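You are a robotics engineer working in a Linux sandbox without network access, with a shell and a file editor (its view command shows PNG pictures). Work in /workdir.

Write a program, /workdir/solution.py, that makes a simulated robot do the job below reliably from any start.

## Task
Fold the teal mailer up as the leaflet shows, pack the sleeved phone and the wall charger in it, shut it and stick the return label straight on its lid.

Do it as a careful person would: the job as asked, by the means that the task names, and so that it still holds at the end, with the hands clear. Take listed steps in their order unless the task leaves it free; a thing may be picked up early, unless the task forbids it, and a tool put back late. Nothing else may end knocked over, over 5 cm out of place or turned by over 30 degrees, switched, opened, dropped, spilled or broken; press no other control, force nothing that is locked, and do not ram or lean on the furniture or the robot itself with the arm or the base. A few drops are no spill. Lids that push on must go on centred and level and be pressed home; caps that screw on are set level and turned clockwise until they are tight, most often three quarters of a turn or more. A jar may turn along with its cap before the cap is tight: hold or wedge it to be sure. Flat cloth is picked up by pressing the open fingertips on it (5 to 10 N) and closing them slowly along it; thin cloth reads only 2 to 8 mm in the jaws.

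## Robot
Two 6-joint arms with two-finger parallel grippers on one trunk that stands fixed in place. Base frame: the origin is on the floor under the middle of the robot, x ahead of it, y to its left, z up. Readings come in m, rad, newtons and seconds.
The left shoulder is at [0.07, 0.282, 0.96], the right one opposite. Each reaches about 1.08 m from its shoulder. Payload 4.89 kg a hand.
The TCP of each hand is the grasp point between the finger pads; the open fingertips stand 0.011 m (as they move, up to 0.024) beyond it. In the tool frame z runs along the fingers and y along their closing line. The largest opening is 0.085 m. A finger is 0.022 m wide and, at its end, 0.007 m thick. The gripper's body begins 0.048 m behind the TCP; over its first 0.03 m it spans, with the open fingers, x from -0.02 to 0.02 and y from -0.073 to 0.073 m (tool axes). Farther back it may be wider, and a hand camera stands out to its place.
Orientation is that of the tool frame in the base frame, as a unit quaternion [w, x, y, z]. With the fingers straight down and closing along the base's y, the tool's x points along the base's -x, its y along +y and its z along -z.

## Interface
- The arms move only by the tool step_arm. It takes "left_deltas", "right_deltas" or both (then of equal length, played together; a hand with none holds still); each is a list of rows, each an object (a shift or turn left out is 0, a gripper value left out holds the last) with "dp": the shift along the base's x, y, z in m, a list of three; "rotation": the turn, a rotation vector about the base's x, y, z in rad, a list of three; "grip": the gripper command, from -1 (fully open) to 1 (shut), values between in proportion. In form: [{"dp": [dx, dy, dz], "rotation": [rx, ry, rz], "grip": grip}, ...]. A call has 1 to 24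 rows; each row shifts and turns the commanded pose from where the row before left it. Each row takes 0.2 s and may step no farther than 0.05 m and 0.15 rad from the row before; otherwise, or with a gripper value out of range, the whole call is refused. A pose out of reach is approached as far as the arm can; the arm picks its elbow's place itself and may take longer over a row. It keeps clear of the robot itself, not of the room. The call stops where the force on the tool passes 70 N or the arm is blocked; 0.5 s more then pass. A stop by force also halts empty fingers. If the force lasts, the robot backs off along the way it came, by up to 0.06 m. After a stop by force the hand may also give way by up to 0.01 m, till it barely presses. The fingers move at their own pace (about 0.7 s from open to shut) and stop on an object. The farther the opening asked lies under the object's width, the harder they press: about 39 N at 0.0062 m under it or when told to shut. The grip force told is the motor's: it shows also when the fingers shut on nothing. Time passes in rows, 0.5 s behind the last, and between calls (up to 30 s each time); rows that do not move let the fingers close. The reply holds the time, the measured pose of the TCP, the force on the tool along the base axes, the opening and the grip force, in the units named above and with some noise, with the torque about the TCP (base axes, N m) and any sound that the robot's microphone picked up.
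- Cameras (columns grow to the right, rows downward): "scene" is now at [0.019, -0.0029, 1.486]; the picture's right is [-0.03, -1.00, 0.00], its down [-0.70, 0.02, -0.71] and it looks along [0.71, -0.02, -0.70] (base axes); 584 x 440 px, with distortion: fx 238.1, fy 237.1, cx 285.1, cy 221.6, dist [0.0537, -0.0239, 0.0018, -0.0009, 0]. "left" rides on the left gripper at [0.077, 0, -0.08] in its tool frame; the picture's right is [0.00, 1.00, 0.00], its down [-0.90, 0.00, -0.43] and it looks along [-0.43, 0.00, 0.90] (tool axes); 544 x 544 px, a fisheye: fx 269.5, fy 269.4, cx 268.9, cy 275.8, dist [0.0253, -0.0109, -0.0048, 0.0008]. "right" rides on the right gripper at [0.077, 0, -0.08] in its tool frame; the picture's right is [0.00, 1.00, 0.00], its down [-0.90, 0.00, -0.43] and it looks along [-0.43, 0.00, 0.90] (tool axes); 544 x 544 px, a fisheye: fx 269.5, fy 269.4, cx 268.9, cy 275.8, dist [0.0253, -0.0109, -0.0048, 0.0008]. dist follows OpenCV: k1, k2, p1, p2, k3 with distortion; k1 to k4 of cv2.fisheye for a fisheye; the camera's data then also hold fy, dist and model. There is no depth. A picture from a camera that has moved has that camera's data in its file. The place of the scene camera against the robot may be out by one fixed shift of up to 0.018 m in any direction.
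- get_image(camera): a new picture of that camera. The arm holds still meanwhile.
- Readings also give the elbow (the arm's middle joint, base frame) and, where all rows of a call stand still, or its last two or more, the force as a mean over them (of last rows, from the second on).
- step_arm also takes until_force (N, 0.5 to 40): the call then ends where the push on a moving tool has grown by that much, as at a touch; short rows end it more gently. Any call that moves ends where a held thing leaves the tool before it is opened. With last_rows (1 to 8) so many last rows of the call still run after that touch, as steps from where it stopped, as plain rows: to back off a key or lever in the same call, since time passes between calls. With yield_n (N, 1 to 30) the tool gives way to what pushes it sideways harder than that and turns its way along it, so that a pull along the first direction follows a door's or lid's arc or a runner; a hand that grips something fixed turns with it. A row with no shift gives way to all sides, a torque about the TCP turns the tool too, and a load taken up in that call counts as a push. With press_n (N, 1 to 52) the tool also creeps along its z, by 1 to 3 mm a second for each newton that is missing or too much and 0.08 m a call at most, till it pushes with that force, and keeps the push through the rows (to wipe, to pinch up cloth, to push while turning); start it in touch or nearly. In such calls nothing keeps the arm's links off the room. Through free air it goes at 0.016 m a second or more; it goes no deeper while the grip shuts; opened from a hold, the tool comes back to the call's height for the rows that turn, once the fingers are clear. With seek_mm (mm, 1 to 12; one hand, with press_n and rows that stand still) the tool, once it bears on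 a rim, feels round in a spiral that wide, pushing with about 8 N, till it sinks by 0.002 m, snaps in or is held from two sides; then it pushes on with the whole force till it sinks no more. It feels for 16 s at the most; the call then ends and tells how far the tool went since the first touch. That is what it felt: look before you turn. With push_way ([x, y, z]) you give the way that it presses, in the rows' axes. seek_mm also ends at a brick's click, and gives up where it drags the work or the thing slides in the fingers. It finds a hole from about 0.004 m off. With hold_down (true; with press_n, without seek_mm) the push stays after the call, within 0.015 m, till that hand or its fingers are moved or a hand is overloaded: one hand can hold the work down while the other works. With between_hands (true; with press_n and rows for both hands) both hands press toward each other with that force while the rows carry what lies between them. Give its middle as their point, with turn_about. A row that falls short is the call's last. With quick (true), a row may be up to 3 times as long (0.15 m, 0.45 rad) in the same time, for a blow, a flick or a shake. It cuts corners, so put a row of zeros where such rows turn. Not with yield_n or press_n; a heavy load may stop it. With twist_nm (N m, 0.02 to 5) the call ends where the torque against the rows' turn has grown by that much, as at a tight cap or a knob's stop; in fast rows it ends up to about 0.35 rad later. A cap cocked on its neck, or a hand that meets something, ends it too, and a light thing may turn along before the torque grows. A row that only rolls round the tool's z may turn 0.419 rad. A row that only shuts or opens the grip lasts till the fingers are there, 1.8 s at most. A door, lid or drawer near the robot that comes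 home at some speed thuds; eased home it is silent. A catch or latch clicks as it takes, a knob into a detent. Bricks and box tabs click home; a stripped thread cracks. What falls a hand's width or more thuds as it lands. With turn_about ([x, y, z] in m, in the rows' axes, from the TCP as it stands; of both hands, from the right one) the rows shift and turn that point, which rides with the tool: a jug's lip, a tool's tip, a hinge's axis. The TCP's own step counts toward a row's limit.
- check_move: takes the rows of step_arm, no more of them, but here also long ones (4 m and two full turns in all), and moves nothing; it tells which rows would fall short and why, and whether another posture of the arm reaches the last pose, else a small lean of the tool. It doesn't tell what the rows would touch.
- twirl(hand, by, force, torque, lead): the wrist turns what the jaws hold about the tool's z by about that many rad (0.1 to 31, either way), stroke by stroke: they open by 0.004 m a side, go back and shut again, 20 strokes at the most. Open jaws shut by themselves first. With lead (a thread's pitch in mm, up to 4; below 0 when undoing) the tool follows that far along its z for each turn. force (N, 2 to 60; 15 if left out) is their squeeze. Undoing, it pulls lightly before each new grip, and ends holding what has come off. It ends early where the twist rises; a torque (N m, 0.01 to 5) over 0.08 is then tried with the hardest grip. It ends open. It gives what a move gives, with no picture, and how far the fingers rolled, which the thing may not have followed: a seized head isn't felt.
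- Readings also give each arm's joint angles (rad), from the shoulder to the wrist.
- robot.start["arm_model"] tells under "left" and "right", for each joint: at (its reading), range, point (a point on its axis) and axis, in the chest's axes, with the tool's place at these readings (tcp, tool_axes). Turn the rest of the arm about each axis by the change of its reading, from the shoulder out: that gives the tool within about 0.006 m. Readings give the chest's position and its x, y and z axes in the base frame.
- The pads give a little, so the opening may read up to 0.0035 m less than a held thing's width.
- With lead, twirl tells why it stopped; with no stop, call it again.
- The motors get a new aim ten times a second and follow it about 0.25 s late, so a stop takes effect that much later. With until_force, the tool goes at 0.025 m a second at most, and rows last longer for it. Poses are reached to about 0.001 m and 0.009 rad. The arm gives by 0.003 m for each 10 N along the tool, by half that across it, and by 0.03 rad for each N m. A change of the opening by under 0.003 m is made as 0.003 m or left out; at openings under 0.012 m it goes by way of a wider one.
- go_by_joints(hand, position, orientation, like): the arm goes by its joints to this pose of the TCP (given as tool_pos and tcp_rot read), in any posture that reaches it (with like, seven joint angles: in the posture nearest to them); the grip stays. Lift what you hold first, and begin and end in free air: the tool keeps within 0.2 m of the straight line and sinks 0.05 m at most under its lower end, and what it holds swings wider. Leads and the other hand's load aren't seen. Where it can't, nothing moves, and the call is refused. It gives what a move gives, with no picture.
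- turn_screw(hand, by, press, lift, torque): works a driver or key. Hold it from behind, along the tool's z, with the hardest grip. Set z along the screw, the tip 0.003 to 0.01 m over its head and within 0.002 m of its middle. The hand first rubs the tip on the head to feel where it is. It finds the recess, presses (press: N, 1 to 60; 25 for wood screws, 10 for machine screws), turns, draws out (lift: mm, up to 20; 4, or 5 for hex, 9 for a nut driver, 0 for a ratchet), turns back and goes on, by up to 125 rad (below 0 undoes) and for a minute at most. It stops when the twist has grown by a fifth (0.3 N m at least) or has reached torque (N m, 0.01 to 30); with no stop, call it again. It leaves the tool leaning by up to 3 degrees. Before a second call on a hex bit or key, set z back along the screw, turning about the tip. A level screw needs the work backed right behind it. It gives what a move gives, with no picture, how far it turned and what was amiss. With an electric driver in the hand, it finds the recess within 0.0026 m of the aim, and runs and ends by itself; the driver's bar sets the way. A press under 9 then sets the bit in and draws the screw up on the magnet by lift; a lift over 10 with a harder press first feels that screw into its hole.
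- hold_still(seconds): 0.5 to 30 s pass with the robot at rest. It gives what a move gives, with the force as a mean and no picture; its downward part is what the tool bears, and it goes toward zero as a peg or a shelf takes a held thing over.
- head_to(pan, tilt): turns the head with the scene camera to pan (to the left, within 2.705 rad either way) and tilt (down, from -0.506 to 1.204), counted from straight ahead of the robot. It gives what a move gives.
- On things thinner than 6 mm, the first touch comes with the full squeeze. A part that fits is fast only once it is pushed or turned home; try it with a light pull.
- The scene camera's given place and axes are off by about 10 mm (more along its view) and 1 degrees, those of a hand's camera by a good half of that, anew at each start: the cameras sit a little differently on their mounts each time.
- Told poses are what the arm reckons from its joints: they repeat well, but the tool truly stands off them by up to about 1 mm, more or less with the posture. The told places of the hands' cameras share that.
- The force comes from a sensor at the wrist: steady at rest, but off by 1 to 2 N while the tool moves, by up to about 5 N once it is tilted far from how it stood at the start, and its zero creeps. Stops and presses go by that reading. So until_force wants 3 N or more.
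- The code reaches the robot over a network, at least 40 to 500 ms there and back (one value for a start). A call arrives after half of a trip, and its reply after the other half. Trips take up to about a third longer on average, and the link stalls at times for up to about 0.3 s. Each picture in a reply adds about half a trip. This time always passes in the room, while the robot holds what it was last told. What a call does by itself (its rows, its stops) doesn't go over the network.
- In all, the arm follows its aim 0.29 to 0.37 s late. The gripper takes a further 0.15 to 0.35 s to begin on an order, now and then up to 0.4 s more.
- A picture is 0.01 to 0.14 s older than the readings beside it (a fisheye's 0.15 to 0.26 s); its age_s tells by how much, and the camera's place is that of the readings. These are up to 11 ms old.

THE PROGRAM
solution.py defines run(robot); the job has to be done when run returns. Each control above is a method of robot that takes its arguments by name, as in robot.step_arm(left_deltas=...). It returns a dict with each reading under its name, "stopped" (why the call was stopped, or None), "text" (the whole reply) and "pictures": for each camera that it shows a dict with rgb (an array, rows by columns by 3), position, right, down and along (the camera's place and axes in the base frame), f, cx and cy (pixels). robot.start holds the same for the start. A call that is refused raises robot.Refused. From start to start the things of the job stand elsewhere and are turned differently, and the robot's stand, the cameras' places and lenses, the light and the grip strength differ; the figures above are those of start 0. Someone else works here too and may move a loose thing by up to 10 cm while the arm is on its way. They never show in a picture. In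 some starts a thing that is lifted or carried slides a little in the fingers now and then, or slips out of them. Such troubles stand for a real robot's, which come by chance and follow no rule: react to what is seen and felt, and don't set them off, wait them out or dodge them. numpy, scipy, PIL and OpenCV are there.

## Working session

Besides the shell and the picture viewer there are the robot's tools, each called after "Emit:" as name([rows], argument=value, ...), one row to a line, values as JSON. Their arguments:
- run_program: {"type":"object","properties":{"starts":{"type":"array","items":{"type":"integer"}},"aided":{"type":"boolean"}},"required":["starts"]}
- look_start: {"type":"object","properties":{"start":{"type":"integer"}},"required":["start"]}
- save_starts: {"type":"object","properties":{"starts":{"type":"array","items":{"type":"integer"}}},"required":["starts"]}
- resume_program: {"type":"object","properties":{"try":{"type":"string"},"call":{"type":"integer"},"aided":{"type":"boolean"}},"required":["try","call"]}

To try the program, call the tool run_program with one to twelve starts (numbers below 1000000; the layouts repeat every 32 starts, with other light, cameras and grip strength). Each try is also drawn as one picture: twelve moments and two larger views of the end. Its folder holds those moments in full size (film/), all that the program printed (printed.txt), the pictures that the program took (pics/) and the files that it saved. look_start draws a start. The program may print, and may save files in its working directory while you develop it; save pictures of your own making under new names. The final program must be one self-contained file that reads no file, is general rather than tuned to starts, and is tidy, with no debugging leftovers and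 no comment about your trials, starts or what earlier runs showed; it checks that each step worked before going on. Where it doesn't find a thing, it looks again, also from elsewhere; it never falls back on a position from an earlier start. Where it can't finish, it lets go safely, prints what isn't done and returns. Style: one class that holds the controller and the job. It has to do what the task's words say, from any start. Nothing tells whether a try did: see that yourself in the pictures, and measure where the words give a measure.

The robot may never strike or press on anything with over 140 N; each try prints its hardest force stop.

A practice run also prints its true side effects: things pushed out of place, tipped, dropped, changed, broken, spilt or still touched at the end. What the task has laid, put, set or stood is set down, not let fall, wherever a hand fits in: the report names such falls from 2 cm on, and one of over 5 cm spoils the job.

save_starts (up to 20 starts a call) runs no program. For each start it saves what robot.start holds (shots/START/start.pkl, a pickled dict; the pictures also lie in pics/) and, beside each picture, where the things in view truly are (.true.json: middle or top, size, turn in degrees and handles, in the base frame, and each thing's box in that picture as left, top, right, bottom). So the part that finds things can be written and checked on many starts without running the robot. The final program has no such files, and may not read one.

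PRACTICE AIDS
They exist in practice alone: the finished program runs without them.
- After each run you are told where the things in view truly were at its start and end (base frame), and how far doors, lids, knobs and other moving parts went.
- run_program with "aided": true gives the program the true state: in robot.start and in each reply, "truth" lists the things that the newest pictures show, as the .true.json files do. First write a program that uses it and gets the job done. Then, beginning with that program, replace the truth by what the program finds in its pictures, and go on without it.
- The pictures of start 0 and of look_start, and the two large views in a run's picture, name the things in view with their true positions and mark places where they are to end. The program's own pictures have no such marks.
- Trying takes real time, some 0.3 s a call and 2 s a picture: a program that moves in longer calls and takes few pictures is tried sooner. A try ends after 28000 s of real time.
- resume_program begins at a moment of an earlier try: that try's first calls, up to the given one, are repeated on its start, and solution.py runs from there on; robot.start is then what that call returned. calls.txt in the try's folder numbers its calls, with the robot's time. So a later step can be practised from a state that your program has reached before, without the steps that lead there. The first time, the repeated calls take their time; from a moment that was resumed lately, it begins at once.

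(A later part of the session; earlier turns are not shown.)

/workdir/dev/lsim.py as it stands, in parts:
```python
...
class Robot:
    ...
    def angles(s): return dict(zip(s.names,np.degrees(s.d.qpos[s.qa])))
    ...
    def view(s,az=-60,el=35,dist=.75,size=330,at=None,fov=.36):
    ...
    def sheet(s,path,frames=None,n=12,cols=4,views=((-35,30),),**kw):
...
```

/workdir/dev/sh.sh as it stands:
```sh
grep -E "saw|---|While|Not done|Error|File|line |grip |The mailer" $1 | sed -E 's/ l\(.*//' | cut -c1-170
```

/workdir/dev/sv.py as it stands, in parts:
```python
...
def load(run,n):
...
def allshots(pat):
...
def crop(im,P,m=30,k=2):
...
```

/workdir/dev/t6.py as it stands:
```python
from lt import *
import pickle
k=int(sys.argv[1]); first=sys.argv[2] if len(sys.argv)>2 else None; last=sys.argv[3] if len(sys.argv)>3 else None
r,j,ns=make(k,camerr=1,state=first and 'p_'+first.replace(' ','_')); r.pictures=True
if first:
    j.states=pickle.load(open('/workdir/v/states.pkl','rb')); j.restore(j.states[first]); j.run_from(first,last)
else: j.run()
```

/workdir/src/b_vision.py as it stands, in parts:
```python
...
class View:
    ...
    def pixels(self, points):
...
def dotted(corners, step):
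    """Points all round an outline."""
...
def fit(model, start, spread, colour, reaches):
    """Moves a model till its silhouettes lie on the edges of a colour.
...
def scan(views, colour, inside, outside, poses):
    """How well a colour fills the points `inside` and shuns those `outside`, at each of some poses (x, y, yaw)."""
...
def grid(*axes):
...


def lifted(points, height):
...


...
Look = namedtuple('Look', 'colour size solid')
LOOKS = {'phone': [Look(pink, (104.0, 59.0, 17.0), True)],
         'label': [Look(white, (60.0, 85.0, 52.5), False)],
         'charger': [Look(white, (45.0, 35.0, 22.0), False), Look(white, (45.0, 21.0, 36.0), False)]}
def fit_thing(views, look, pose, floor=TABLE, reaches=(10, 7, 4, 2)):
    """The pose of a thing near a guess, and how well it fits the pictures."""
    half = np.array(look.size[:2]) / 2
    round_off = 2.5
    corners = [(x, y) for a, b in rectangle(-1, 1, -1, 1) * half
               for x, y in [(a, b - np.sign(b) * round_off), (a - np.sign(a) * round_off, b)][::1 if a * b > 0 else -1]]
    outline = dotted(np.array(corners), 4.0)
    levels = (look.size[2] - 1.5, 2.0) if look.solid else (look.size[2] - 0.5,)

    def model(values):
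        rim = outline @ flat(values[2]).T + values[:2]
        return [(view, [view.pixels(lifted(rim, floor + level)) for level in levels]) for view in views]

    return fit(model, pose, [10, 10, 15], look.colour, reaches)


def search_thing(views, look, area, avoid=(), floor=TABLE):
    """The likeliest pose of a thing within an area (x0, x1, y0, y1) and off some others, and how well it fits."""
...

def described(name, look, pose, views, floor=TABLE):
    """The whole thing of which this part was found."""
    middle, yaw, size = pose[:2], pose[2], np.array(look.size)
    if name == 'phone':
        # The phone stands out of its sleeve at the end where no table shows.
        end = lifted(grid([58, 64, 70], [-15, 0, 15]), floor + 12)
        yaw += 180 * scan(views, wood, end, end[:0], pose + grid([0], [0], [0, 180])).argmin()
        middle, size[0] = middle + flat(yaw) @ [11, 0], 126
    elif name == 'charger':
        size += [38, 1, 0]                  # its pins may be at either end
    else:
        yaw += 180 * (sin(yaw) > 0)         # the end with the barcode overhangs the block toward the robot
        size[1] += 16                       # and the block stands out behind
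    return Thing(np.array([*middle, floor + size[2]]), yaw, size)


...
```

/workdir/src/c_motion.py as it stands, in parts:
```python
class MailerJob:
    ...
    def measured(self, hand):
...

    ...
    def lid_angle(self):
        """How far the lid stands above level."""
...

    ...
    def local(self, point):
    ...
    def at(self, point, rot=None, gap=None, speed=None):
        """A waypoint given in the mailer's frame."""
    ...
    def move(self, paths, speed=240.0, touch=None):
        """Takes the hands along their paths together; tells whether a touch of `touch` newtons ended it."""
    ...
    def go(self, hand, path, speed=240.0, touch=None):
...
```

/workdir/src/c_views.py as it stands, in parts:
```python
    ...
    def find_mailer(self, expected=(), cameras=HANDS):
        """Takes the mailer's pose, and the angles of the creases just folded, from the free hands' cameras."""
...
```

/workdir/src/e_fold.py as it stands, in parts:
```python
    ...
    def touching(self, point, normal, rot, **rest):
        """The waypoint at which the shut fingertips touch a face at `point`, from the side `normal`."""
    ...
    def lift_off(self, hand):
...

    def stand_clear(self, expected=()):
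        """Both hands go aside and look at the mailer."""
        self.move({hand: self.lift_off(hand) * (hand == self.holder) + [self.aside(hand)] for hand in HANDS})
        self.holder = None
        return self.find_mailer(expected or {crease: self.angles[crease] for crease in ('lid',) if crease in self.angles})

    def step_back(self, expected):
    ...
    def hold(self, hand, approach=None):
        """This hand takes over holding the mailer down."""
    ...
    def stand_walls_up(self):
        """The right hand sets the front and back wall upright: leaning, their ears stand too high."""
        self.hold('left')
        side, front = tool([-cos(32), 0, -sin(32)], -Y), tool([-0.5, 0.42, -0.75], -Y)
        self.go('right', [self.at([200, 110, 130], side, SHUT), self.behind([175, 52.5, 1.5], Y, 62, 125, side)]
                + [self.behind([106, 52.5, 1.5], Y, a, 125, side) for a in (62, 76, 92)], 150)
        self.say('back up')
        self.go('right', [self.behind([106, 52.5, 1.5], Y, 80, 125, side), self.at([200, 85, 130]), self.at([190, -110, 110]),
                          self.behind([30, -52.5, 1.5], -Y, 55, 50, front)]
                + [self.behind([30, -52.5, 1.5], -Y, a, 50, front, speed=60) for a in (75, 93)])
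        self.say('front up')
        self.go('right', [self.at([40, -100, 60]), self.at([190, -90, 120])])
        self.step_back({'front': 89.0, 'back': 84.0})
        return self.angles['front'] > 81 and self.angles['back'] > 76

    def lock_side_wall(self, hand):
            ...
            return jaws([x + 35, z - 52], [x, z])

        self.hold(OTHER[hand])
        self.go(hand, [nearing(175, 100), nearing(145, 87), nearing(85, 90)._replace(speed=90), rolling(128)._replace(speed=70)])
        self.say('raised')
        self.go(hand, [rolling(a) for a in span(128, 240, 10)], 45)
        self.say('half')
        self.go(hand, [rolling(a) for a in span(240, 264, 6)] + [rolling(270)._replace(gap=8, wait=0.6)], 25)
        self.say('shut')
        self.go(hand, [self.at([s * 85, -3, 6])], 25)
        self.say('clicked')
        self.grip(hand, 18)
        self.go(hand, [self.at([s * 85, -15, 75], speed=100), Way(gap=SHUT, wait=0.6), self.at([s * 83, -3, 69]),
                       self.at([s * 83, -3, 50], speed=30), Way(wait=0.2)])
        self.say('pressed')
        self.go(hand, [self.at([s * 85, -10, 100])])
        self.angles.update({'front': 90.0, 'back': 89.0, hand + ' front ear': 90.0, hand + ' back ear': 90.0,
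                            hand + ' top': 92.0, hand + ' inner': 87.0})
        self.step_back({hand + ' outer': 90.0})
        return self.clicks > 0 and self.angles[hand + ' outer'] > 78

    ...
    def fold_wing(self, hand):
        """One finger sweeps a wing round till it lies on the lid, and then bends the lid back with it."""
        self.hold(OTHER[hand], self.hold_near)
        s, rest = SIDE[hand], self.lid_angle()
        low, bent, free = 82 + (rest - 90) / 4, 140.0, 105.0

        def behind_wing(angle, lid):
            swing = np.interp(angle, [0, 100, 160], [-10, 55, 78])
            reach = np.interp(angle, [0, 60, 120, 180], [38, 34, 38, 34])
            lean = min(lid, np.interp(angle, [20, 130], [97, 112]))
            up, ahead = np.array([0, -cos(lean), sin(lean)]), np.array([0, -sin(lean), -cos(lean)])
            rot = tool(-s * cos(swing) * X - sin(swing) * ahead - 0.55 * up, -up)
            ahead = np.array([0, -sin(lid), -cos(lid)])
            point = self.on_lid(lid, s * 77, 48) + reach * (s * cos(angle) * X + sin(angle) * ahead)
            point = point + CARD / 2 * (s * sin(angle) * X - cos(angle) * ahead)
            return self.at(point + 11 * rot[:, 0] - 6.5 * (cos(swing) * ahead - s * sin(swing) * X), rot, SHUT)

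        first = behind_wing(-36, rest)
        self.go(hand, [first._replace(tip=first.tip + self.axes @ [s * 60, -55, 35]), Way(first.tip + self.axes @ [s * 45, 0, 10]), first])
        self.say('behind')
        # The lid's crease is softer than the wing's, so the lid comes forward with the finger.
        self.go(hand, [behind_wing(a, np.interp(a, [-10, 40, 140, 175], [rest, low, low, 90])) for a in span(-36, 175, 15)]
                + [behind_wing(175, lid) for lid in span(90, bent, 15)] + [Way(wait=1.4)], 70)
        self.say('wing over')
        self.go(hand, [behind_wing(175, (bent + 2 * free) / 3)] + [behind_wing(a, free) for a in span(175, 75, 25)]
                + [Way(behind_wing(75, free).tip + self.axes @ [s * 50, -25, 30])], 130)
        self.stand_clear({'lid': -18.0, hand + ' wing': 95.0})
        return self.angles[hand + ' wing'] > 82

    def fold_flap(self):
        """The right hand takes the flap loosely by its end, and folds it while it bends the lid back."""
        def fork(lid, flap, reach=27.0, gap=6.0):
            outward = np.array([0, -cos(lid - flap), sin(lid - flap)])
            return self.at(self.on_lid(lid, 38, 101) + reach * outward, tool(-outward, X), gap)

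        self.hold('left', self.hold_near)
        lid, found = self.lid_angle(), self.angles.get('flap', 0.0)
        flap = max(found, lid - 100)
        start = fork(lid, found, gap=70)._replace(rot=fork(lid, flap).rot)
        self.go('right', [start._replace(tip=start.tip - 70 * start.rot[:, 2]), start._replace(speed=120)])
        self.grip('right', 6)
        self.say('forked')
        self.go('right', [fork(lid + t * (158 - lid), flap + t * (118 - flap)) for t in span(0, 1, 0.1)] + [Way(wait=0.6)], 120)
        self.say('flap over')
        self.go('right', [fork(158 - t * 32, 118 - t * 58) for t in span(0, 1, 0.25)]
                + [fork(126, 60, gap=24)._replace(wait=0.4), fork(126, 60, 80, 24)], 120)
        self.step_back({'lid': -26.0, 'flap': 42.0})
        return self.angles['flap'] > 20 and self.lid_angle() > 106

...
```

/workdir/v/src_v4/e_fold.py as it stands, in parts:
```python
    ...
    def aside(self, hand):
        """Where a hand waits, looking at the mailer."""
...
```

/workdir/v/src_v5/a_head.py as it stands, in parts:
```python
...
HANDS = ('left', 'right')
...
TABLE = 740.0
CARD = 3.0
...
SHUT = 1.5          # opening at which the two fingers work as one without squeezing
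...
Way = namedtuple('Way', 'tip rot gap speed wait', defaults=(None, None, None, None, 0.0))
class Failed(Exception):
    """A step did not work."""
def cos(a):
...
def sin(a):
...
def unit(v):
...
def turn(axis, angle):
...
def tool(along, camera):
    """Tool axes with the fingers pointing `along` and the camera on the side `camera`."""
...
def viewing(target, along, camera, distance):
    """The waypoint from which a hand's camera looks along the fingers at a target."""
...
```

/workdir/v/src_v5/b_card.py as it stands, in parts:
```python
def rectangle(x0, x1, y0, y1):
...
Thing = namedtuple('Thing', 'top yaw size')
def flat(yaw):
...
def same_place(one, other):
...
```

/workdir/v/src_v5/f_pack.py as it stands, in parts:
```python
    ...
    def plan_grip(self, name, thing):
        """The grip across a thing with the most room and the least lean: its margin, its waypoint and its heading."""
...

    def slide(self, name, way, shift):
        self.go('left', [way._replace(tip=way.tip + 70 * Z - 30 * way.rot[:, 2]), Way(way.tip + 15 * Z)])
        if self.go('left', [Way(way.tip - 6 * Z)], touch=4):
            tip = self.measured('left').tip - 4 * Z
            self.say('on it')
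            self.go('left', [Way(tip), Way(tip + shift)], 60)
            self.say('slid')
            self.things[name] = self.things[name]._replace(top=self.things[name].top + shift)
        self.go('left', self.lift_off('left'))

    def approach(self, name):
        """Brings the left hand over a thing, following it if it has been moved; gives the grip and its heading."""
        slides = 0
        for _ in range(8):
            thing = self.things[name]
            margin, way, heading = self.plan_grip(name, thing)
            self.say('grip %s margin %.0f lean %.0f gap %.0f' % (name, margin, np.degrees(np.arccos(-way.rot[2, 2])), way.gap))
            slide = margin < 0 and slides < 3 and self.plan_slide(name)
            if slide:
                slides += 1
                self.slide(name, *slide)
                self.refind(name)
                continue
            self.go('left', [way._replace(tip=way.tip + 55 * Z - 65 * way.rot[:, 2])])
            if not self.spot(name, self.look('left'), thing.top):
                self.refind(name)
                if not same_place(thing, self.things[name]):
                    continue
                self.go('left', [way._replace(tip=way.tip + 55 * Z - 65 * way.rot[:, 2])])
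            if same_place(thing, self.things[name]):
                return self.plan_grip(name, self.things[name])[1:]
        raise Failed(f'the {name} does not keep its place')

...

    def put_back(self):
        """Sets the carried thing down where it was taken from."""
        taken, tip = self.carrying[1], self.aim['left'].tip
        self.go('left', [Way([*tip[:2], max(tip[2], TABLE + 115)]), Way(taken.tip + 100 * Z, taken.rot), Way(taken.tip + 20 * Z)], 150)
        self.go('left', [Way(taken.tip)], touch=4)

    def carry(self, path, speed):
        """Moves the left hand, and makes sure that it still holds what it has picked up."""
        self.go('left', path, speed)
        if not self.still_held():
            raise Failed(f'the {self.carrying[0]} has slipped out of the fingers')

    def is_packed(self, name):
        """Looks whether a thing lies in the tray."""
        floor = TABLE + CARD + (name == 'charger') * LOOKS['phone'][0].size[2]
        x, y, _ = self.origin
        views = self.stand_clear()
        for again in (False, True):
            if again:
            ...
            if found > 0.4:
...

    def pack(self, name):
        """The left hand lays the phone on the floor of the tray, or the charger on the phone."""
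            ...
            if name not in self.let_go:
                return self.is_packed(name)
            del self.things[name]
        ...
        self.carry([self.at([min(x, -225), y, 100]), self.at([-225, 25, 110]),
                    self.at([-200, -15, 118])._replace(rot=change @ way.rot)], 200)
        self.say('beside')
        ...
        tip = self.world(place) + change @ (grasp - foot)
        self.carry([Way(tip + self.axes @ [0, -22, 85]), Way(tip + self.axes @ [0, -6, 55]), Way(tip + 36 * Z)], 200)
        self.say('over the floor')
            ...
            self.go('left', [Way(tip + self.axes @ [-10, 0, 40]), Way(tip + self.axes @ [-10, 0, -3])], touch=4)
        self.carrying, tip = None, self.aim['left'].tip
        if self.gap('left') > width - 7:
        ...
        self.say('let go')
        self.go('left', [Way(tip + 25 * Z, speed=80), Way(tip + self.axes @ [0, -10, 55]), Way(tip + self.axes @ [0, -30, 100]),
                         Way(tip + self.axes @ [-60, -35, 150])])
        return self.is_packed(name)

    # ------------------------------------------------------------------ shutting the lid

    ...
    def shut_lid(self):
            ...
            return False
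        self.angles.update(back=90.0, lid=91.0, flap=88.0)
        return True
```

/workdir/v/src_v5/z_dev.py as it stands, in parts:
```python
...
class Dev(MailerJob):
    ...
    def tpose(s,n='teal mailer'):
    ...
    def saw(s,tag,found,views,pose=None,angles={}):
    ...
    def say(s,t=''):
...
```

```bash
cd /workdir; python3 - <<'E'
p='src/e_fold.py'; s=open(p).read()
s=s.replace("""        self.hold('left', self.hold_near)
        lid, found = self.lid_angle()""","""        self.hold('left')
        lid, found = self.lid_angle()""")
open(p,'w').write(s)
p='src/b_vision.py'; s=open(p).read()
old=s[s.index("    half = np.array(look.size[:2]) / 2\n    round_off"):s.index("    return fit(model, pose, [10, 10, 15]")]
new='''    x, y = np.array(look.size[:2]) / 2
    bevel = np.array([(x, y - 2.5), (x - 2.5, y), (2.5 - x, y), (-x, y - 2.5)])
    # Rounded edges put the outline a little below the top; where the sides show, their foot adds to it.
    outlines = [lifted(dotted(np.vstack([bevel, -bevel]), 4.0), floor + look.size[2] - 2.8)]
    outlines += [lifted(dotted(rectangle(15 - x, x - 15, -y, y), 4.0), floor + 2)] * look.solid

    def model(values):
        placed = [outline @ turn(Z, values[2]).T + [*values[:2], 0] for outline in outlines]
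        return [(view, [view.pixels(points) for points in placed]) for view in views]

'''
s=s.replace(old,new).replace("Look(pink, (104.0, 59.0, 17.0), True)","Look(pink, (102.0, 58.0, 17.0), True)").replace("middle, size[0] = middle + flat(yaw) @ [11, 0], 126","middle, size[:2] = middle + flat(yaw) @ [11, 0], (126, 59)")
open(p,'w').write(s)
E
cat > dev/v7.py <<'E'
"""search_thing on saved shots against the truth"""
from sv import *
TN={'phone':('sleeved phone',-11),'charger':('wall charger',-9),'label':('return label',0)}
def run(pat,names):
  for name in names:
    for rn,n in allshots(pat):
        d=load(rn,n)
        if d['tag'] not in TN or TN[name][0] not in d['truth']: continue
        if d['tag']!=name and len(d['V'])==1 and n>4: continue
        T=d['truth'][TN[name][0]]; t=tpose(d,TN[name][0]); t[:2]+=flat(t[2])@[TN[name][1],0]
        look=LOOKS[name][0]; floor=TABLE
        if name=='label': floor=T['centre'][2]*1000-52.3
        elif T['centre'][2]*1000-TABLE>look.size[2]/2+2: floor=TABLE+3+17*(name=='charger')
        if len(d['V'])==2 and floor<TABLE+2: continue
        pose,q=search_thing(d['V'],look,(t[0]-30,t[0]+31,t[1]-30,t[1]+31),floor=floor)
        c=d['V'][0].position-[*t[:2],TABLE]; u=unit(c[:2]); e=(pose-t)[:2]
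        print(name,rn[-3:],n,len(d['V']),'floor %.0f cam %3.0f el %2.0f q%.2f'%(floor-TABLE,np.linalg.norm(c),np.degrees(np.arctan2(c[2],np.hypot(*c[:2]))),q),e@flat(t[2]),'tow %.1f'%(e@u),'%.1f'%((pose[2]-t[2]+90)%180-90))
if __name__=='__main__': run(sys.argv[1],sys.argv[2:] or TN)
E
cd dev; python3 v7.py '044_start*'
```

```text
phone t34 2 1 floor 0 cam 451 el 52 q1.00 [ 2.5 -0.4] tow 2.5 -0.3
phone t34 26 1 floor 0 cam 450 el 52 q1.00 [ 3.3 -0.3] tow 3.3 -0.3
phone t34 27 1 floor 0 cam 389 el 66 q0.95 [2.1 0.2] tow 2.1 -0.3
phone t34 28 1 floor 0 cam 263 el 49 q0.98 [ 3.2 -0.6] tow 3.2 -0.3
phone t43 2 1 floor 0 cam 364 el 81 q1.00 [ 1.2 -0.4] tow 0.1 0.7
phone t43 26 1 floor 0 cam 364 el 81 q1.00 [ 1.3 -0.6] tow 0.2 0.7
phone t43 27 1 floor 0 cam 267 el 50 q0.98 [ 3.  -0.3] tow 3.0 0.5
phone t47 2 1 floor 0 cam 362 el 75 q1.00 [-1.4  0.3] tow -1.0 0.4
phone t47 30 1 floor 0 cam 362 el 75 q1.00 [-1.7  0.2] tow -1.3 0.4
phone t47 31 1 floor 0 cam 249 el 51 q0.98 [0.2 0.7] tow 0.2 0.4
phone t52 2 1 floor 0 cam 365 el 79 q1.00 [ 0.6 -2.1] tow -0.2 0.8
phone t52 25 1 floor 0 cam 363 el 79 q1.00 [ 0.3 -2. ] tow 0.0 0.8
phone t52 26 1 floor 0 cam 243 el 55 q0.83 [ 0.7 -1.4] tow -0.6 0.8
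phone t59 2 1 floor 0 cam 361 el 88 q1.00 [ 1.1 -0.9] tow -0.9 -0.2
phone t59 25 1 floor 0 cam 360 el 88 q1.00 [ 0.7 -1.1] tow -0.6 -0.1
phone t59 26 1 floor 0 cam 247 el 55 q0.77 [-4.7 -1.4] tow 4.7 -0.0
charger t34 2 1 floor 0 cam 440 el 54 q1.00 [-0.5 -0.1] tow 0.5 1.0
charger t34 32 1 floor 0 cam 423 el 57 q1.00 [-0.8 -0.2] tow 0.8 0.0
charger t34 33 1 floor 0 cam 236 el 61 q1.00 [-1.8 -1.1] tow 1.8 0.4
charger t43 2 1 floor 0 cam 484 el 48 q1.00 [ 0.6 -1.5] tow 1.0 -0.0
charger t43 31 1 floor 0 cam 425 el 58 q1.00 [ 0.7 -0.9] tow -0.1 0.7
charger t43 32 1 floor 0 cam 243 el 61 q1.00 [-0.7 -1.9] tow 0.7 -1.7
charger t47 2 1 floor 0 cam 408 el 59 q1.00 [-0.5 -1.7] tow 1.3 1.4
charger t47 35 1 floor 0 cam 225 el 61 q0.95 [-0.7 -1.9] tow 0.8 0.8
charger t52 2 1 floor 0 cam 435 el 55 q1.00 [-0.8 -0.8] tow 1.0 0.7
charger t52 30 1 floor 0 cam 387 el 68 q0.97 [-1.1 -1.8] tow 1.6 1.1
charger t52 31 1 floor 0 cam 236 el 71 q0.95 [-1.1 -1.5] tow 1.2 0.7
charger t59 2 1 floor 0 cam 491 el 47 q1.00 [ 1.7 -0.8] tow 0.1 -5.4
charger t59 30 1 floor 0 cam 465 el 51 q1.00 [ 1.6 -1.1] tow 0.4 0.4
charger t59 31 1 floor 0 cam 227 el 48 q1.00 [ 1. -1.] tow -0.9 -0.7
label t34 2 1 floor 1 cam 402 el 62 q1.00 [ 0.1 -0.3] tow 0.3 -0.2
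label t34 31 1 floor 1 cam 401 el 62 q1.00 [-0.  -0.3] tow 0.3 -0.1
label t34 39 1 floor 1 cam 401 el 62 q1.00 [ 0.1 -0.5] tow 0.5 -0.2
label t34 40 1 floor 1 cam 254 el 42 q0.94 [-0.2 -0.8] tow 0.8 -0.2
label t43 2 1 floor 1 cam 399 el 65 q1.00 [ 1.2 -0.9] tow -0.1 0.1
label t43 30 1 floor 1 cam 398 el 65 q1.00 [ 1.4 -1. ] tow -0.2 -0.0
label t43 38 1 floor 1 cam 400 el 65 q1.00 [ 1.  -1.3] tow 0.3 -0.1
label t43 39 1 floor 1 cam 262 el 42 q0.97 [-0.7 -1.3] tow 1.5 -0.2
label t47 2 1 floor 1 cam 403 el 60 q1.00 [ 1.9 -0.1] tow -0.5 0.2
label t47 34 1 floor 1 cam 402 el 60 q1.00 [1.9 0.1] tow -0.6 0.1
label t47 41 1 floor 1 cam 403 el 60 q1.00 [1.9 0.1] tow -0.6 0.3
label t47 42 1 floor 1 cam 244 el 44 q0.67 [ 1.3 -1.3] tow 0.7 -0.1
label t52 2 1 floor 1 cam 426 el 57 q1.00 [ 0.8 -0.2] tow 0.2 0.5
label t52 29 1 floor 1 cam 425 el 57 q1.00 [ 0.8 -0.5] tow 0.5 0.5
label t59 2 1 floor 1 cam 410 el 62 q1.00 [ 1.8 -0.1] tow -1.5 -0.0
label t59 29 1 floor 1 cam 409 el 62 q1.00 [ 2.1 -0.3] tow -1.6 0.0
label t59 37 1 floor 1 cam 409 el 62 q1.00 [ 1.9 -0.4] tow -1.4 -0.2
label t59 38 1 floor 1 cam 256 el 43 q0.86 [ 0.9 -0.3] tow -0.0 0.2
```

```bash
cd /workdir/dev; cat > /tmp/p.py <<'E'
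import sys; sys.path.insert(0,'/workdir/dev')
from sv import *
ims=[]
for rn,n in (('044_start34',26),('044_start34',28),('044_start43',27),('044_start59',25),('044_start59',26),('044_start47',31)):
    d=load(rn,n); v=d['V'][0]; t=tpose(d,'sleeved phone'); k=5
    im=cv2.resize(np.ascontiguousarray(v.picture['rgb']),None,fx=k,fy=k,interpolation=cv2.INTER_CUBIC); A=[]
    for r_,z in ((rectangle(-63,41,-29.5,29.5),17),(rectangle(-63,63,-29.5,29.5),0)):
        P=v.pixels(lifted(dotted(r_,5)@flat(t[2]).T+t[:2],TABLE+z)); A.append(P)
        for p in P: cv2.circle(im,tuple(int(q) for q in np.round(((p+.5)*k-.5)*8)),14,(255,255,0) if z else (0,0,255),-1,cv2.LINE_AA,3)
    ims.append(crop(im,np.vstack(A),30,k))
sheet(ims,sz=(480,480))
E
python3 /tmp/p.py
```

```text
(no output)
```

View /workdir/v/a.png

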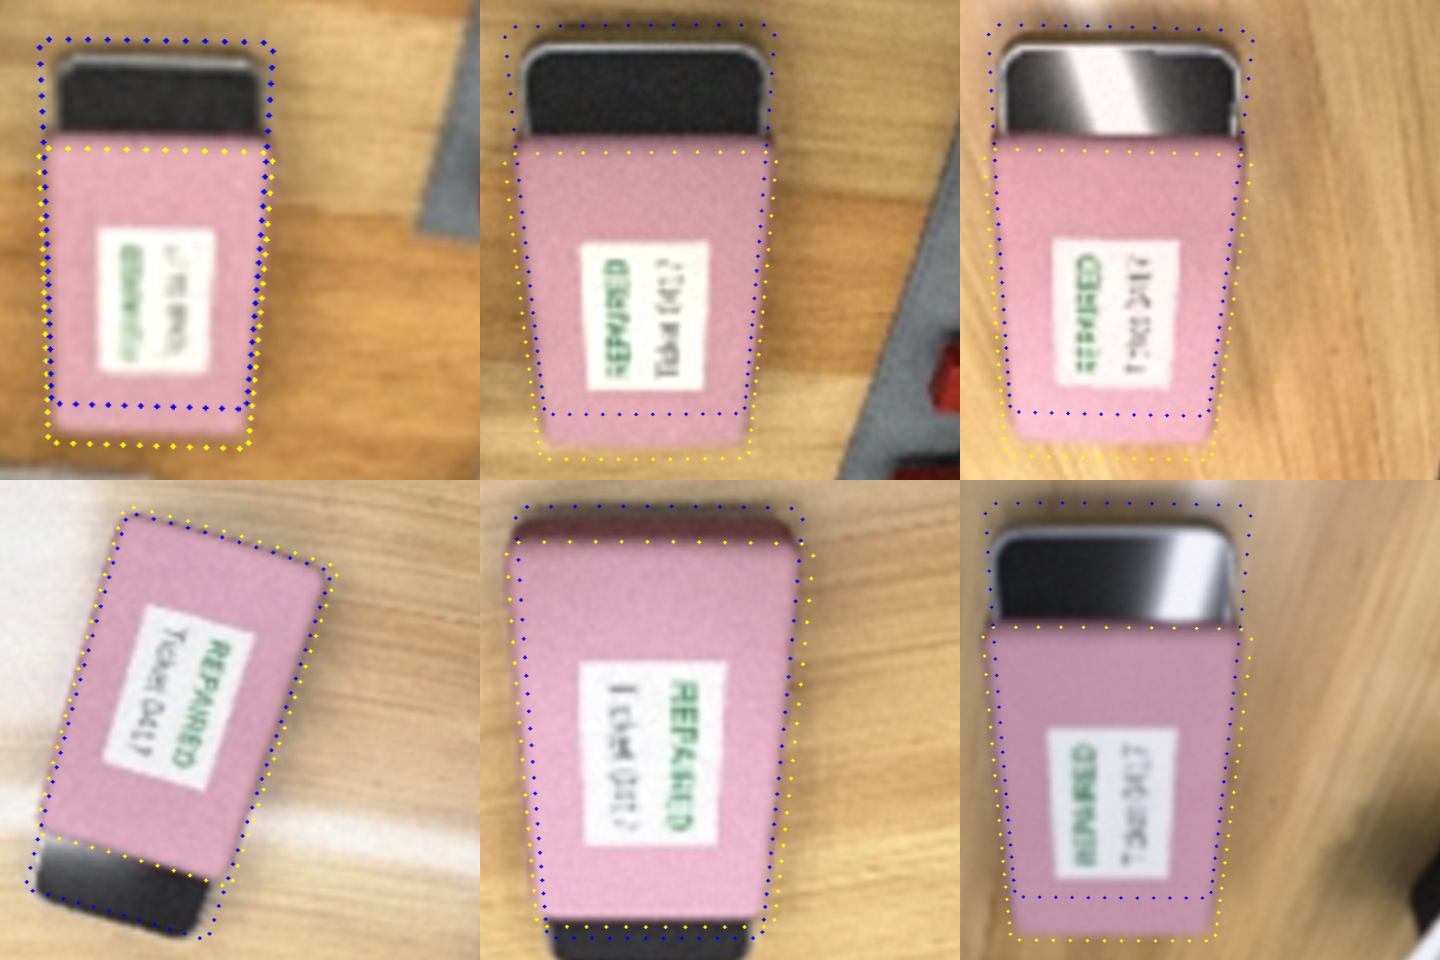

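```bash
cd /workdir; python3 - <<'E'
p='src/f_pack.py'; s=open(p).read()
s=s.replace("""            if same_place(thing, self.things[name]):
                return self.plan_grip(name, self.things[name])[1:]""","""            if same_place(thing, self.things[name]):
                self.things[name] = self.things[name]._replace(top=(thing.top + self.things[name].top) / 2)
                return self.plan_grip(name, self.things[name])[1:]""")
a=s.index("    def put_back(self)"); b=s.index("    def carry(self")
s=s[:a]+'''    def put_back(self):
        """Sets the carried thing down where it was taken from."""
        taken, (x, y, z) = self.carrying[1], self.local(self.aim['left'].tip)
        out = [self.at([x, self.lane(), 105]), self.at([-215, self.lane(), 118])] * int(x > -195 and y < 40)
        self.go('left', [self.at([x, y, max(z, 60)])] + out + [Way(taken.tip + 100 * Z, taken.rot), Way(taken.tip + 20 * Z)], 150)
        self.go('left', [Way(taken.tip)], touch=4)

    def lane(self):
        """The y along which the open hand passes in front of the standing wings."""
        return -30 - 0.9 * np.clip(112 - self.lid_angle(), 0, 20)

'''+s[b:]
a=s.index("    def is_packed(self"); b=s.index("    def pack(self")
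s=s[:a]+'''    def seen_in_tray(self, name):
        """The left hand looks down into the tray; gives where a thing lies in it, if it does."""
        self.stand_clear()
        self.go('left', [self.at(*viewing([0, 0, 20], [0, 0.22, -1], -Y, 330)[:3])])
        views = self.find_mailer(cameras=['left'])
        floor = TABLE + CARD + (name == 'charger') * LOOKS['phone'][0].size[2]
        x, y, _ = self.origin
        pose, found = max((search_thing(views, look, (x - 30, x + 31, y - 50, y + 51), floor=floor) for look in LOOKS[name]),
                          key=lambda result: result[1])
        self.saw(name, found, views, pose)
        if found < 0.4:
            return None
        self.things.pop(name, None)
        middle = whole_phone(pose, views, floor, teal)[:2] if name == 'phone' else pose[:2]
        return self.local([*middle, floor])

'''+s[b:]
s=s.replace("return self.is_packed(name)","return self.seen_in_tray(name) is not None")
s=s.replace("self.at([-200, -15, 118])._replace","self.at([-200, self.lane(), 118])._replace")
old=s[s.index("        self.carry([Way(tip + self.axes @ [0, -22, 85])"):s.index("        self.carrying, tip = None")]
new='''        self.carry([Way(tip + self.axes @ [0, self.lane(), 85]), Way(tip + self.axes @ [0, -6, 55]), Way(tip + 36 * Z)], 200)
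        self.say('over the floor')
        self.go('left', [Way(tip - 3 * Z)], touch=4)
        self.say('down')
        if self.aim['left'].tip[2] > tip[2] + 20:
            raise Failed(f'the {name} does not go down into the tray')
'''
s=s.replace(old,new)
s=s.replace("""Way(tip + self.axes @ [0, -30, 100]),
                         Way(tip + self.axes @ [-60, -35, 150])])
        return self.seen_in_tray(name) is not None
""","""Way(tip + self.axes @ [0, self.lane(), 100]),
                         Way(tip + self.axes @ [-60, self.lane(), 150])])
        return name == 'phone' and name in self.let_go or self.seen_in_tray(name) is not None

    def centre_phone(self):
        \"\"\"A fingertip slides the phone to the middle of the tray, so that the wings will pass its ends.\"\"\"
        for _ in range(3):
            middle = self.seen_in_tray('phone')
            self.say('phone at %s' % middle)
            if middle is None or abs(middle[0]) < 3:
                break
            self.hold('right', self.hold_rim)
            top = CARD + LOOKS['phone'][0].size[2]
            self.slide(self.touching([middle[0] / 2, middle[1] - 5, top], Z, tool([0.1, 0.22, -1], -Y), gap=SHUT),
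                       self.axes @ [-middle[0] - 1.5 * np.sign(middle[0]), 0, 0])
        return middle is not None
""")
old=s[s.index("    def slide(self, name, way, shift)"):s.index("    def approach(self")]
new='''    def slide(self, way, shift):
        """The left hand's fingertips come down on a thing and drag it along."""
        self.go('left', [way._replace(tip=way.tip + 70 * Z - 30 * way.rot[:, 2]), Way(way.tip + 15 * Z)])
        if self.go('left', [Way(way.tip - 6 * Z)], touch=4):
            tip = self.measured('left').tip - 4 * Z
            self.say('on it')
            self.go('left', [Way(tip), Way(tip + shift)], 60)
            self.say('slid')
        self.go('left', self.lift_off('left'))

'''
s=s.replace(old,new)
s=s.replace("""                self.slide(name, *slide)
""","""                self.slide(*slide)
                self.things[name] = thing._replace(top=thing.top + slide[1])
""")
open(p,'w').write(s)
p='src/b_vision.py'; s=open(p).read()
old=s[s.index("def described("):s.index("    elif name == 'charger':")]
new='''def whole_phone(sleeve, views, floor, ground):
    """The pose of the phone, which stands out of its sleeve at the end where the ground's colour does not show."""
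    end = lifted(grid([58, 64, 70], [-15, 0, 15]), floor + 12)
    yaw = sleeve[2] + 180 * scan(views, ground, end, end[:0], sleeve + grid([0], [0], [0, 180])).argmin()
    return np.array([*(sleeve[:2] + flat(yaw) @ [11, 0]), yaw])


def described(name, look, pose, views):
    """The whole thing of which this part was found."""
    size = np.array(look.size)
    if name == 'phone':
        pose, size[:2] = whole_phone(pose, views, TABLE, wood), (126, 59)
'''
s=s.replace(old,new)
s=s.replace("""        yaw += 180 * (sin(yaw) > 0)         # the end""","""        pose[2] += 180 * (sin(pose[2]) > 0)     # the end""").replace("size[1] += 16                       # and","size[1] += 16                           # and").replace("size += [38, 1, 0]                  # its","size += [38, 1, 0]                      # its")
s=s.replace("return Thing(np.array([*middle, floor + size[2]]), yaw, size)","return Thing(np.array([*pose[:2], TABLE + size[2]]), pose[2], size)")
open(p,'w').write(s)
E
sed -n '/^def described/,/^def fit_held/p' src/b_vision.py; sed -n '/    def pack/,/def centre_phone/p' src/f_pack.py
```

```text
def described(name, look, pose, views):
    """The whole thing of which this part was found."""
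    size = np.array(look.size)
    if name == 'phone':
        pose, size[:2] = whole_phone(pose, views, TABLE, wood), (126, 59)
    elif name == 'charger':
        size += [38, 1, 0]                      # its pins may be at either end
    else:
        pose[2] += 180 * (sin(pose[2]) > 0)     # the end with the barcode overhangs the block toward the robot
        size[1] += 16                           # and the block stands out behind
    return Thing(np.array([*pose[:2], TABLE + size[2]]), pose[2], size)


def fit_held_label(views, tip, axes):
    def pack(self, name):
        """The left hand lays the phone on the floor of the tray, or the charger on the phone."""
        if name in self.find_things(*self.things, needed=name):
            if name not in self.let_go:
                return self.seen_in_tray(name) is not None
            del self.things[name]
            return True
        way, heading = self.approach(name)
        thing = self.things[name]
        width = thing.size[1]
        self.go('left', [way._replace(tip=way.tip + 45 * Z), Way(way.tip + (thing.size[2] + 6) * Z)], 150)
        if self.go('left', [way], touch=6):
            raise Failed(f'something is in the way of the fingers at the {name}')
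        self.say('at ' + name)
        if abs(self.grip('left', width - 10) - width) > 6:
            raise Failed(f'the fingers did not get hold of the {name}')
        self.say('gripped')
        self.carrying = name, self.aim['left']
        grasp, foot = self.aim['left'].tip, np.array([*thing.top[:2], TABLE])
        self.carry([Way(grasp + 20 * Z, speed=80), Way(grasp + 85 * Z - 15 * way.rot[:, 2])], 200)
        self.say('lifted')
        x, y, _ = self.local(self.aim['left'].tip)
        if name == 'phone':
            # The hand cannot follow it down between the walls: the far end is set on the floor first.
            lie = turn(Y, 14)
            place = np.array([62.0, 1.0, CARD]) - lie @ [63, 0, 0]
        else:
            lie, place = turn(Z, 90), np.array([0.0, 4.0, CARD + LOOKS['phone'][0].size[2]])
        change = self.axes @ lie @ turn(Z, -heading)
        self.carry([self.at([min(x, -225), y, 100]), self.at([-225, 25, 110]),
                    self.at([-200, self.lane(), 118])._replace(rot=change @ way.rot)], 200)
        self.say('beside')
        self.find_mailer(cameras=['right'])
        tip = self.world(place) + change @ (grasp - foot)
        self.carry([Way(tip + self.axes @ [0, self.lane(), 85]), Way(tip + self.axes @ [0, -6, 55]), Way(tip + 36 * Z)], 200)
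        self.say('over the floor')
        self.go('left', [Way(tip - 3 * Z)], touch=4)
        self.say('down')
        if self.aim['left'].tip[2] > tip[2] + 20:
            raise Failed(f'the {name} does not go down into the tray')
        self.carrying, tip = None, self.aim['left'].tip
        if self.gap('left') > width - 7:
            self.let_go.add(name)
        self.grip('left', width + 5)
        self.say('let go')
        self.go('left', [Way(tip + 25 * Z, speed=80), Way(tip + self.axes @ [0, -10, 55]), Way(tip + self.axes @ [0, self.lane(), 100]),
                         Way(tip + self.axes @ [-60, self.lane(), 150])])
        return name == 'phone' and name in self.let_go or self.seen_in_tray(name) is not None

    def centre_phone(self):
```

```bash
cd /workdir; python3 - <<'E'
p='src/f_pack.py'; s=open(p).read()
old=s[s.index("        return name == 'phone' and name in self.let_go"):s.index("    # ------------------------------------------------------------------ shutting")]
s=s.replace(old,"        return self.is_packed(name)\n\n")
s=s.replace("""            if name not in self.let_go:
                return self.seen_in_tray(name) is not None
            del self.things[name]
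            return True
""","""            return self.is_packed(name, name in self.let_go)
""")
a=s.index("    def seen_in_tray(self"); b=s.index("    def pack(self")
s=s[:a]+'''    def is_packed(self, name, sure=False):
        """Looks whether a thing lies in the tray, and slides the phone to the middle, where the wings pass its ends."""
        top = CARD + LOOKS['phone'][0].size[2]
        floor = TABLE + (CARD if name == 'phone' else top)
        for _ in range(3):
            views = self.stand_clear(left=self.at(*viewing([0, 0, 20], [0, 0.22, -1], -Y, 330)[:3]))[:1]
            x, y, _ = self.origin
            pose, found = max((search_thing(views, look, (x - 30, x + 31, y - 50, y + 51), floor=floor) for look in LOOKS[name]),
                              key=lambda result: result[1])
            self.saw(name, found, views, pose)
            sure = sure or found > 0.4
            x, y, _ = self.local([*whole_phone(pose, views, floor, teal)[:2], TABLE])
            if name != 'phone' or found < 0.4 or abs(x) < 3:
                break
            self.say('off centre %.1f' % x)
            self.hold('right', self.hold_rim)
            self.slide(self.touching([x / 2, y - 5, top], Z, tool([0.1, 0.22, -1], -Y), gap=SHUT),
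                       self.axes @ [-x - np.sign(x), 0, 0])
        if sure:
            del self.things[name]
        return sure

'''+s[b:]
old=s[s.index("        self.say('shut')\n"):s.index("        self.angles.update(back=90.0, lid=91.0")]
new='''        self.say('shut')
        blocked = self.local(self.measured('right').tip)[2] > 57
        self.go('right', [Way(self.aim['right'].tip + 25 * Z, speed=50), Way(self.aim['right'].tip + 90 * Z)])
        self.angles['flap'] = 80.0
        self.stand_clear({'lid': 90.0}, right=self.at([195, 40, 65], tool([-cos(35), 0, -sin(35)], -Y), SHUT))
        if blocked or self.lid_angle() > 7:
            return False
'''
s=s.replace(old,new)
open(p,'w').write(s)
p='src/e_fold.py'; s=open(p).read()
s=s.replace('''    def stand_clear(self, expected=()):
        """Both hands go aside and look at the mailer."""
        self.move({hand: self.lift_off(hand) * (hand == self.holder) + [self.aside(hand)] for hand in HANDS})
        self.holder = None
        return self.find_mailer(expected or {crease: self.angles[crease] for crease in ('lid',) if crease in self.angles})
''','''    def stand_clear(self, expected=(), **spots):
        """Both hands go aside, or to the spot given, and look at the mailer."""
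        self.move({hand: self.lift_off(hand) * (hand == self.holder) + [spots.get(hand, self.aside(hand))] for hand in HANDS})
        self.holder = None
        return self.find_mailer(expected)
''')
s=s.replace("""        self.stand_clear({'lid': -18.0, hand + ' wing': 95.0})
""","""        facing = self.at(*viewing([s * 80, 45, 110], [-s * 0.1, 0.6, -0.8], -Y, 290)[:3])
        self.stand_clear({'lid': -18.0, hand + ' wing': 95.0}, **{hand: facing})
""")
open(p,'w').write(s)
E
cd dev; (python3 t6.py 0 > ../v/o0.txt 2>&1; python3 flt.py ../v/o0.txt; sh sh.sh ../v/o0.txt | sed -n '/left wing/,$p')
```

```text
70.5 #46 on wall | r.link-rW:3 
127.6 #68 over | l.link-lFE:3 
148.6 #79 over | r.body-rW:6 
END 518.4 #296 peeled: Lid=83 box(0 4 y0 t0) l(-342 129 120)F(0
268.1 #140 --- fold the left wing:  box(-0 1 y0 t0)
      saw mailer q0.90 [lr] err [-0.  -0.5] 0.0 lid -17(-19) left wing 96(101)
285.2 #148 --- fold the right wing: Lid=-19 lW=101 box(0 1 y-0 t0)
      saw mailer q0.89 [lr] err [ 0.4 -1. ] 0.1 lid -18(-19) left wing 96(101)
      saw mailer q0.89 [lr] err [ 1.1 -0.7] 0.3 lid -18(-19) left wing 95(100) right wing 96(101)
310.4 #161 --- fold the tuck flap: Lid=-19 rW=101 box(-1 1 y-0 t0)
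      saw mailer q0.89 [lr] err [ 0.2 -1. ] 0.1 lid -18(-19) left wing 96(100) right wing 96(101)
      saw mailer q0.89 [r] err [-0.3 -0.8] 0.7 lid -24(-25) flap 46(49)
330.1 #173 --- draw the mailer onto the table: Lid=-25 Tuck=49 lW=99 box(0 1 y-1 t0)
      saw mailer q0.89 [lr] err [ 0.2 -1.1] 0.2 lid -23(-25) left wing 96(99) right wing 95(100) flap 45(49)
      saw mailer q0.88 [lr] err [ 0.2 -0.7] 0.1 lid -19(-21) left wing 93(99) right wing 96(99) flap 45(49)
343.9 #183 --- pack the phone: Lid=-21 rW=99 box(-0 1 y-0 t0)
      saw phone q0.75 [l] err [ 0.2 -0.1] 0.2
      saw label q1.00 [l] err [0.3 1.7] 0.2
      saw charger q0.72 [l] err [ 5.8 -4.8] -88.5
347.4 #186 grip phone margin 39 lean 14 gap 83:  box(-0 1 y-0 t0)
      saw phone q0.52 [l] err [ 3.  -1.3] 0.4
      saw mailer q0.89 [r] err [-0.4 -0.5] 0.8 
      saw mailer q0.83 [lr] err [ 0.1 -1.9] 0.1 lid -19(-22) left wing 95(98) right wing 94(98) flap 45(50)
      saw mailer q0.82 [lr] err [ 0.1 -1.9] 0.1 lid -19(-22) left wing 95(98) right wing 94(98) flap 45(50)
      saw phone q0.53 [l] err [ 1.9 -1.3] 0.1
373.6 #204 --- pack the charger: Tuck=50 rW=98 box(-0 2 y-0 t0)
      saw label q1.00 [l] err [0.2 1.7] 0.1
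      saw charger q0.72 [l] err [ 5.8 -4.8] -88.7
377.3 #207 grip charger margin 20 lean 0 gap 60:  box(-0 2 y-0 t0)
      saw charger q0.70 [l] err [ 0.4 -6.4] 0.6
380.0 #210 grip charger margin 37 lean 0 gap 60:  box(-0 2 y-0 t0)
      saw charger q0.70 [l] err [5.2 0.4] 0.7
      saw mailer q0.90 [r] err [-0.3 -0.7] 0.8 
      saw mailer q0.82 [lr] err [-0.  -2.3] 0.0 lid -19(-22) left wing 94(97) right wing 93(97) flap 45(50)
      saw mailer q0.82 [lr] err [-0.  -2.4] 0.0 lid -19(-22) left wing 94(97) right wing 93(97) flap 45(50)
      saw charger q0.72 [l] err [3.7 0.4] -0.8
404.5 #228 --- lower the lid:  box(0 2 y-0 t0)
      saw mailer q0.89 [lr] err [ 0.2 -1.2] 0.1 lid -20(-22) left wing 93(97) right wing 94(97) flap 46(50)
      saw mailer q0.83 [r] err [-0.6 -0.6] 0.7 lid 31(28)
      saw mailer q0.81 [r] err [-0.4 -0.6] 0.6 lid 31(28)
424.7 #239 --- shut the lid: Lid=28 box(1 1 y-1 t0) phone(-3 -2 11 y1 t0) charg(1 -2 30 y-91 t0)
      saw mailer q0.82 [lr] err [ 0.6 -2. ] 0.6 lid 87(91) left wing 93(96) right wing 94(96) flap 87(88)
      saw mailer q0.88 [lr] err [ 0.7 -1.5] 0.4 lid 87(91) left wing 93(96) right wing 94(96) flap 87(88)
442.2 #247 --- lay the label on the lid:  box(-1 2 y-0 t0)
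      saw label q1.00 [l] err [0.3 1.7] -0.0
      saw label q0.97 [l] err [0.6 1.9] -0.1
      saw mailer q0.63 [r] err [-0.6 -1.9] 0.1 
      saw mailer q0.70 [r] err [-0.6 -3.4] -0.1 
      saw mailer q0.66 [r] err [-0.5 -3.4] -1.0 
      saw mailer q0.66 [r] err [-0.6 -3.6] -0.2 
      saw held label q0.00 [r] [0. 0. 0.]
461.5 #260 --- lay the label on the lid: Tuck=90 box(-0 2 y-0 t0)
      saw label q1.00 [l] err [0.3 1.7] -0.0
      saw label q0.97 [l] err [0.6 1.9] -0.1
      saw mailer q0.70 [r] err [-0.4 -4.1] -0.2 
      saw mailer q0.69 [r] err [-0.3 -4.1] -0.0 
      saw mailer q0.59 [r] err [-0.4 -1. ] -0.1 
      saw mailer q0.70 [r] err [-0.3 -3.8] -0.2 
      saw held label q0.00 [r] [0. 0. 0.]
481.9 #273 --- lay the label on the lid: F=84 box(0 3 y-0 t0)
      saw label q1.00 [l] err [0.3 1.7] -0.0
      saw label q0.97 [l] err [0.6 1.9] -0.1
      saw mailer q0.59 [r] err [-0.5 -1.3] 0.0 
      saw mailer q0.62 [r] err [-0.5 -0.7] 0.1 
      saw mailer q0.51 [r] err [-0.6 -4. ] -2.0 
      saw mailer q0.66 [r] err [-0.5 -4.8] -0.3 
      saw held label q0.00 [r] [0. 0. 0.]
502.3 #286 --- lay the label on the lid:  box(0 4 y0 t0)
      saw label q1.00 [l] err [0.3 1.7] -0.0
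      saw label q0.97 [l] err [0.6 1.9] -0.1
      saw mailer q0.59 [r] err [-0.4 -1.2] 0.1 
      saw mailer q0.64 [r] err [-0.4 -0.9] 0.2 
      saw mailer q0.54 [r] err [-0.7 -1.7] -0.6 
      saw mailer q0.59 [r] err [-0.3 -1.4] 0.0 
      saw held label q0.00 [r] [0. 0. 0.]
Not done: lay the label on the lid; press the label on straight
```

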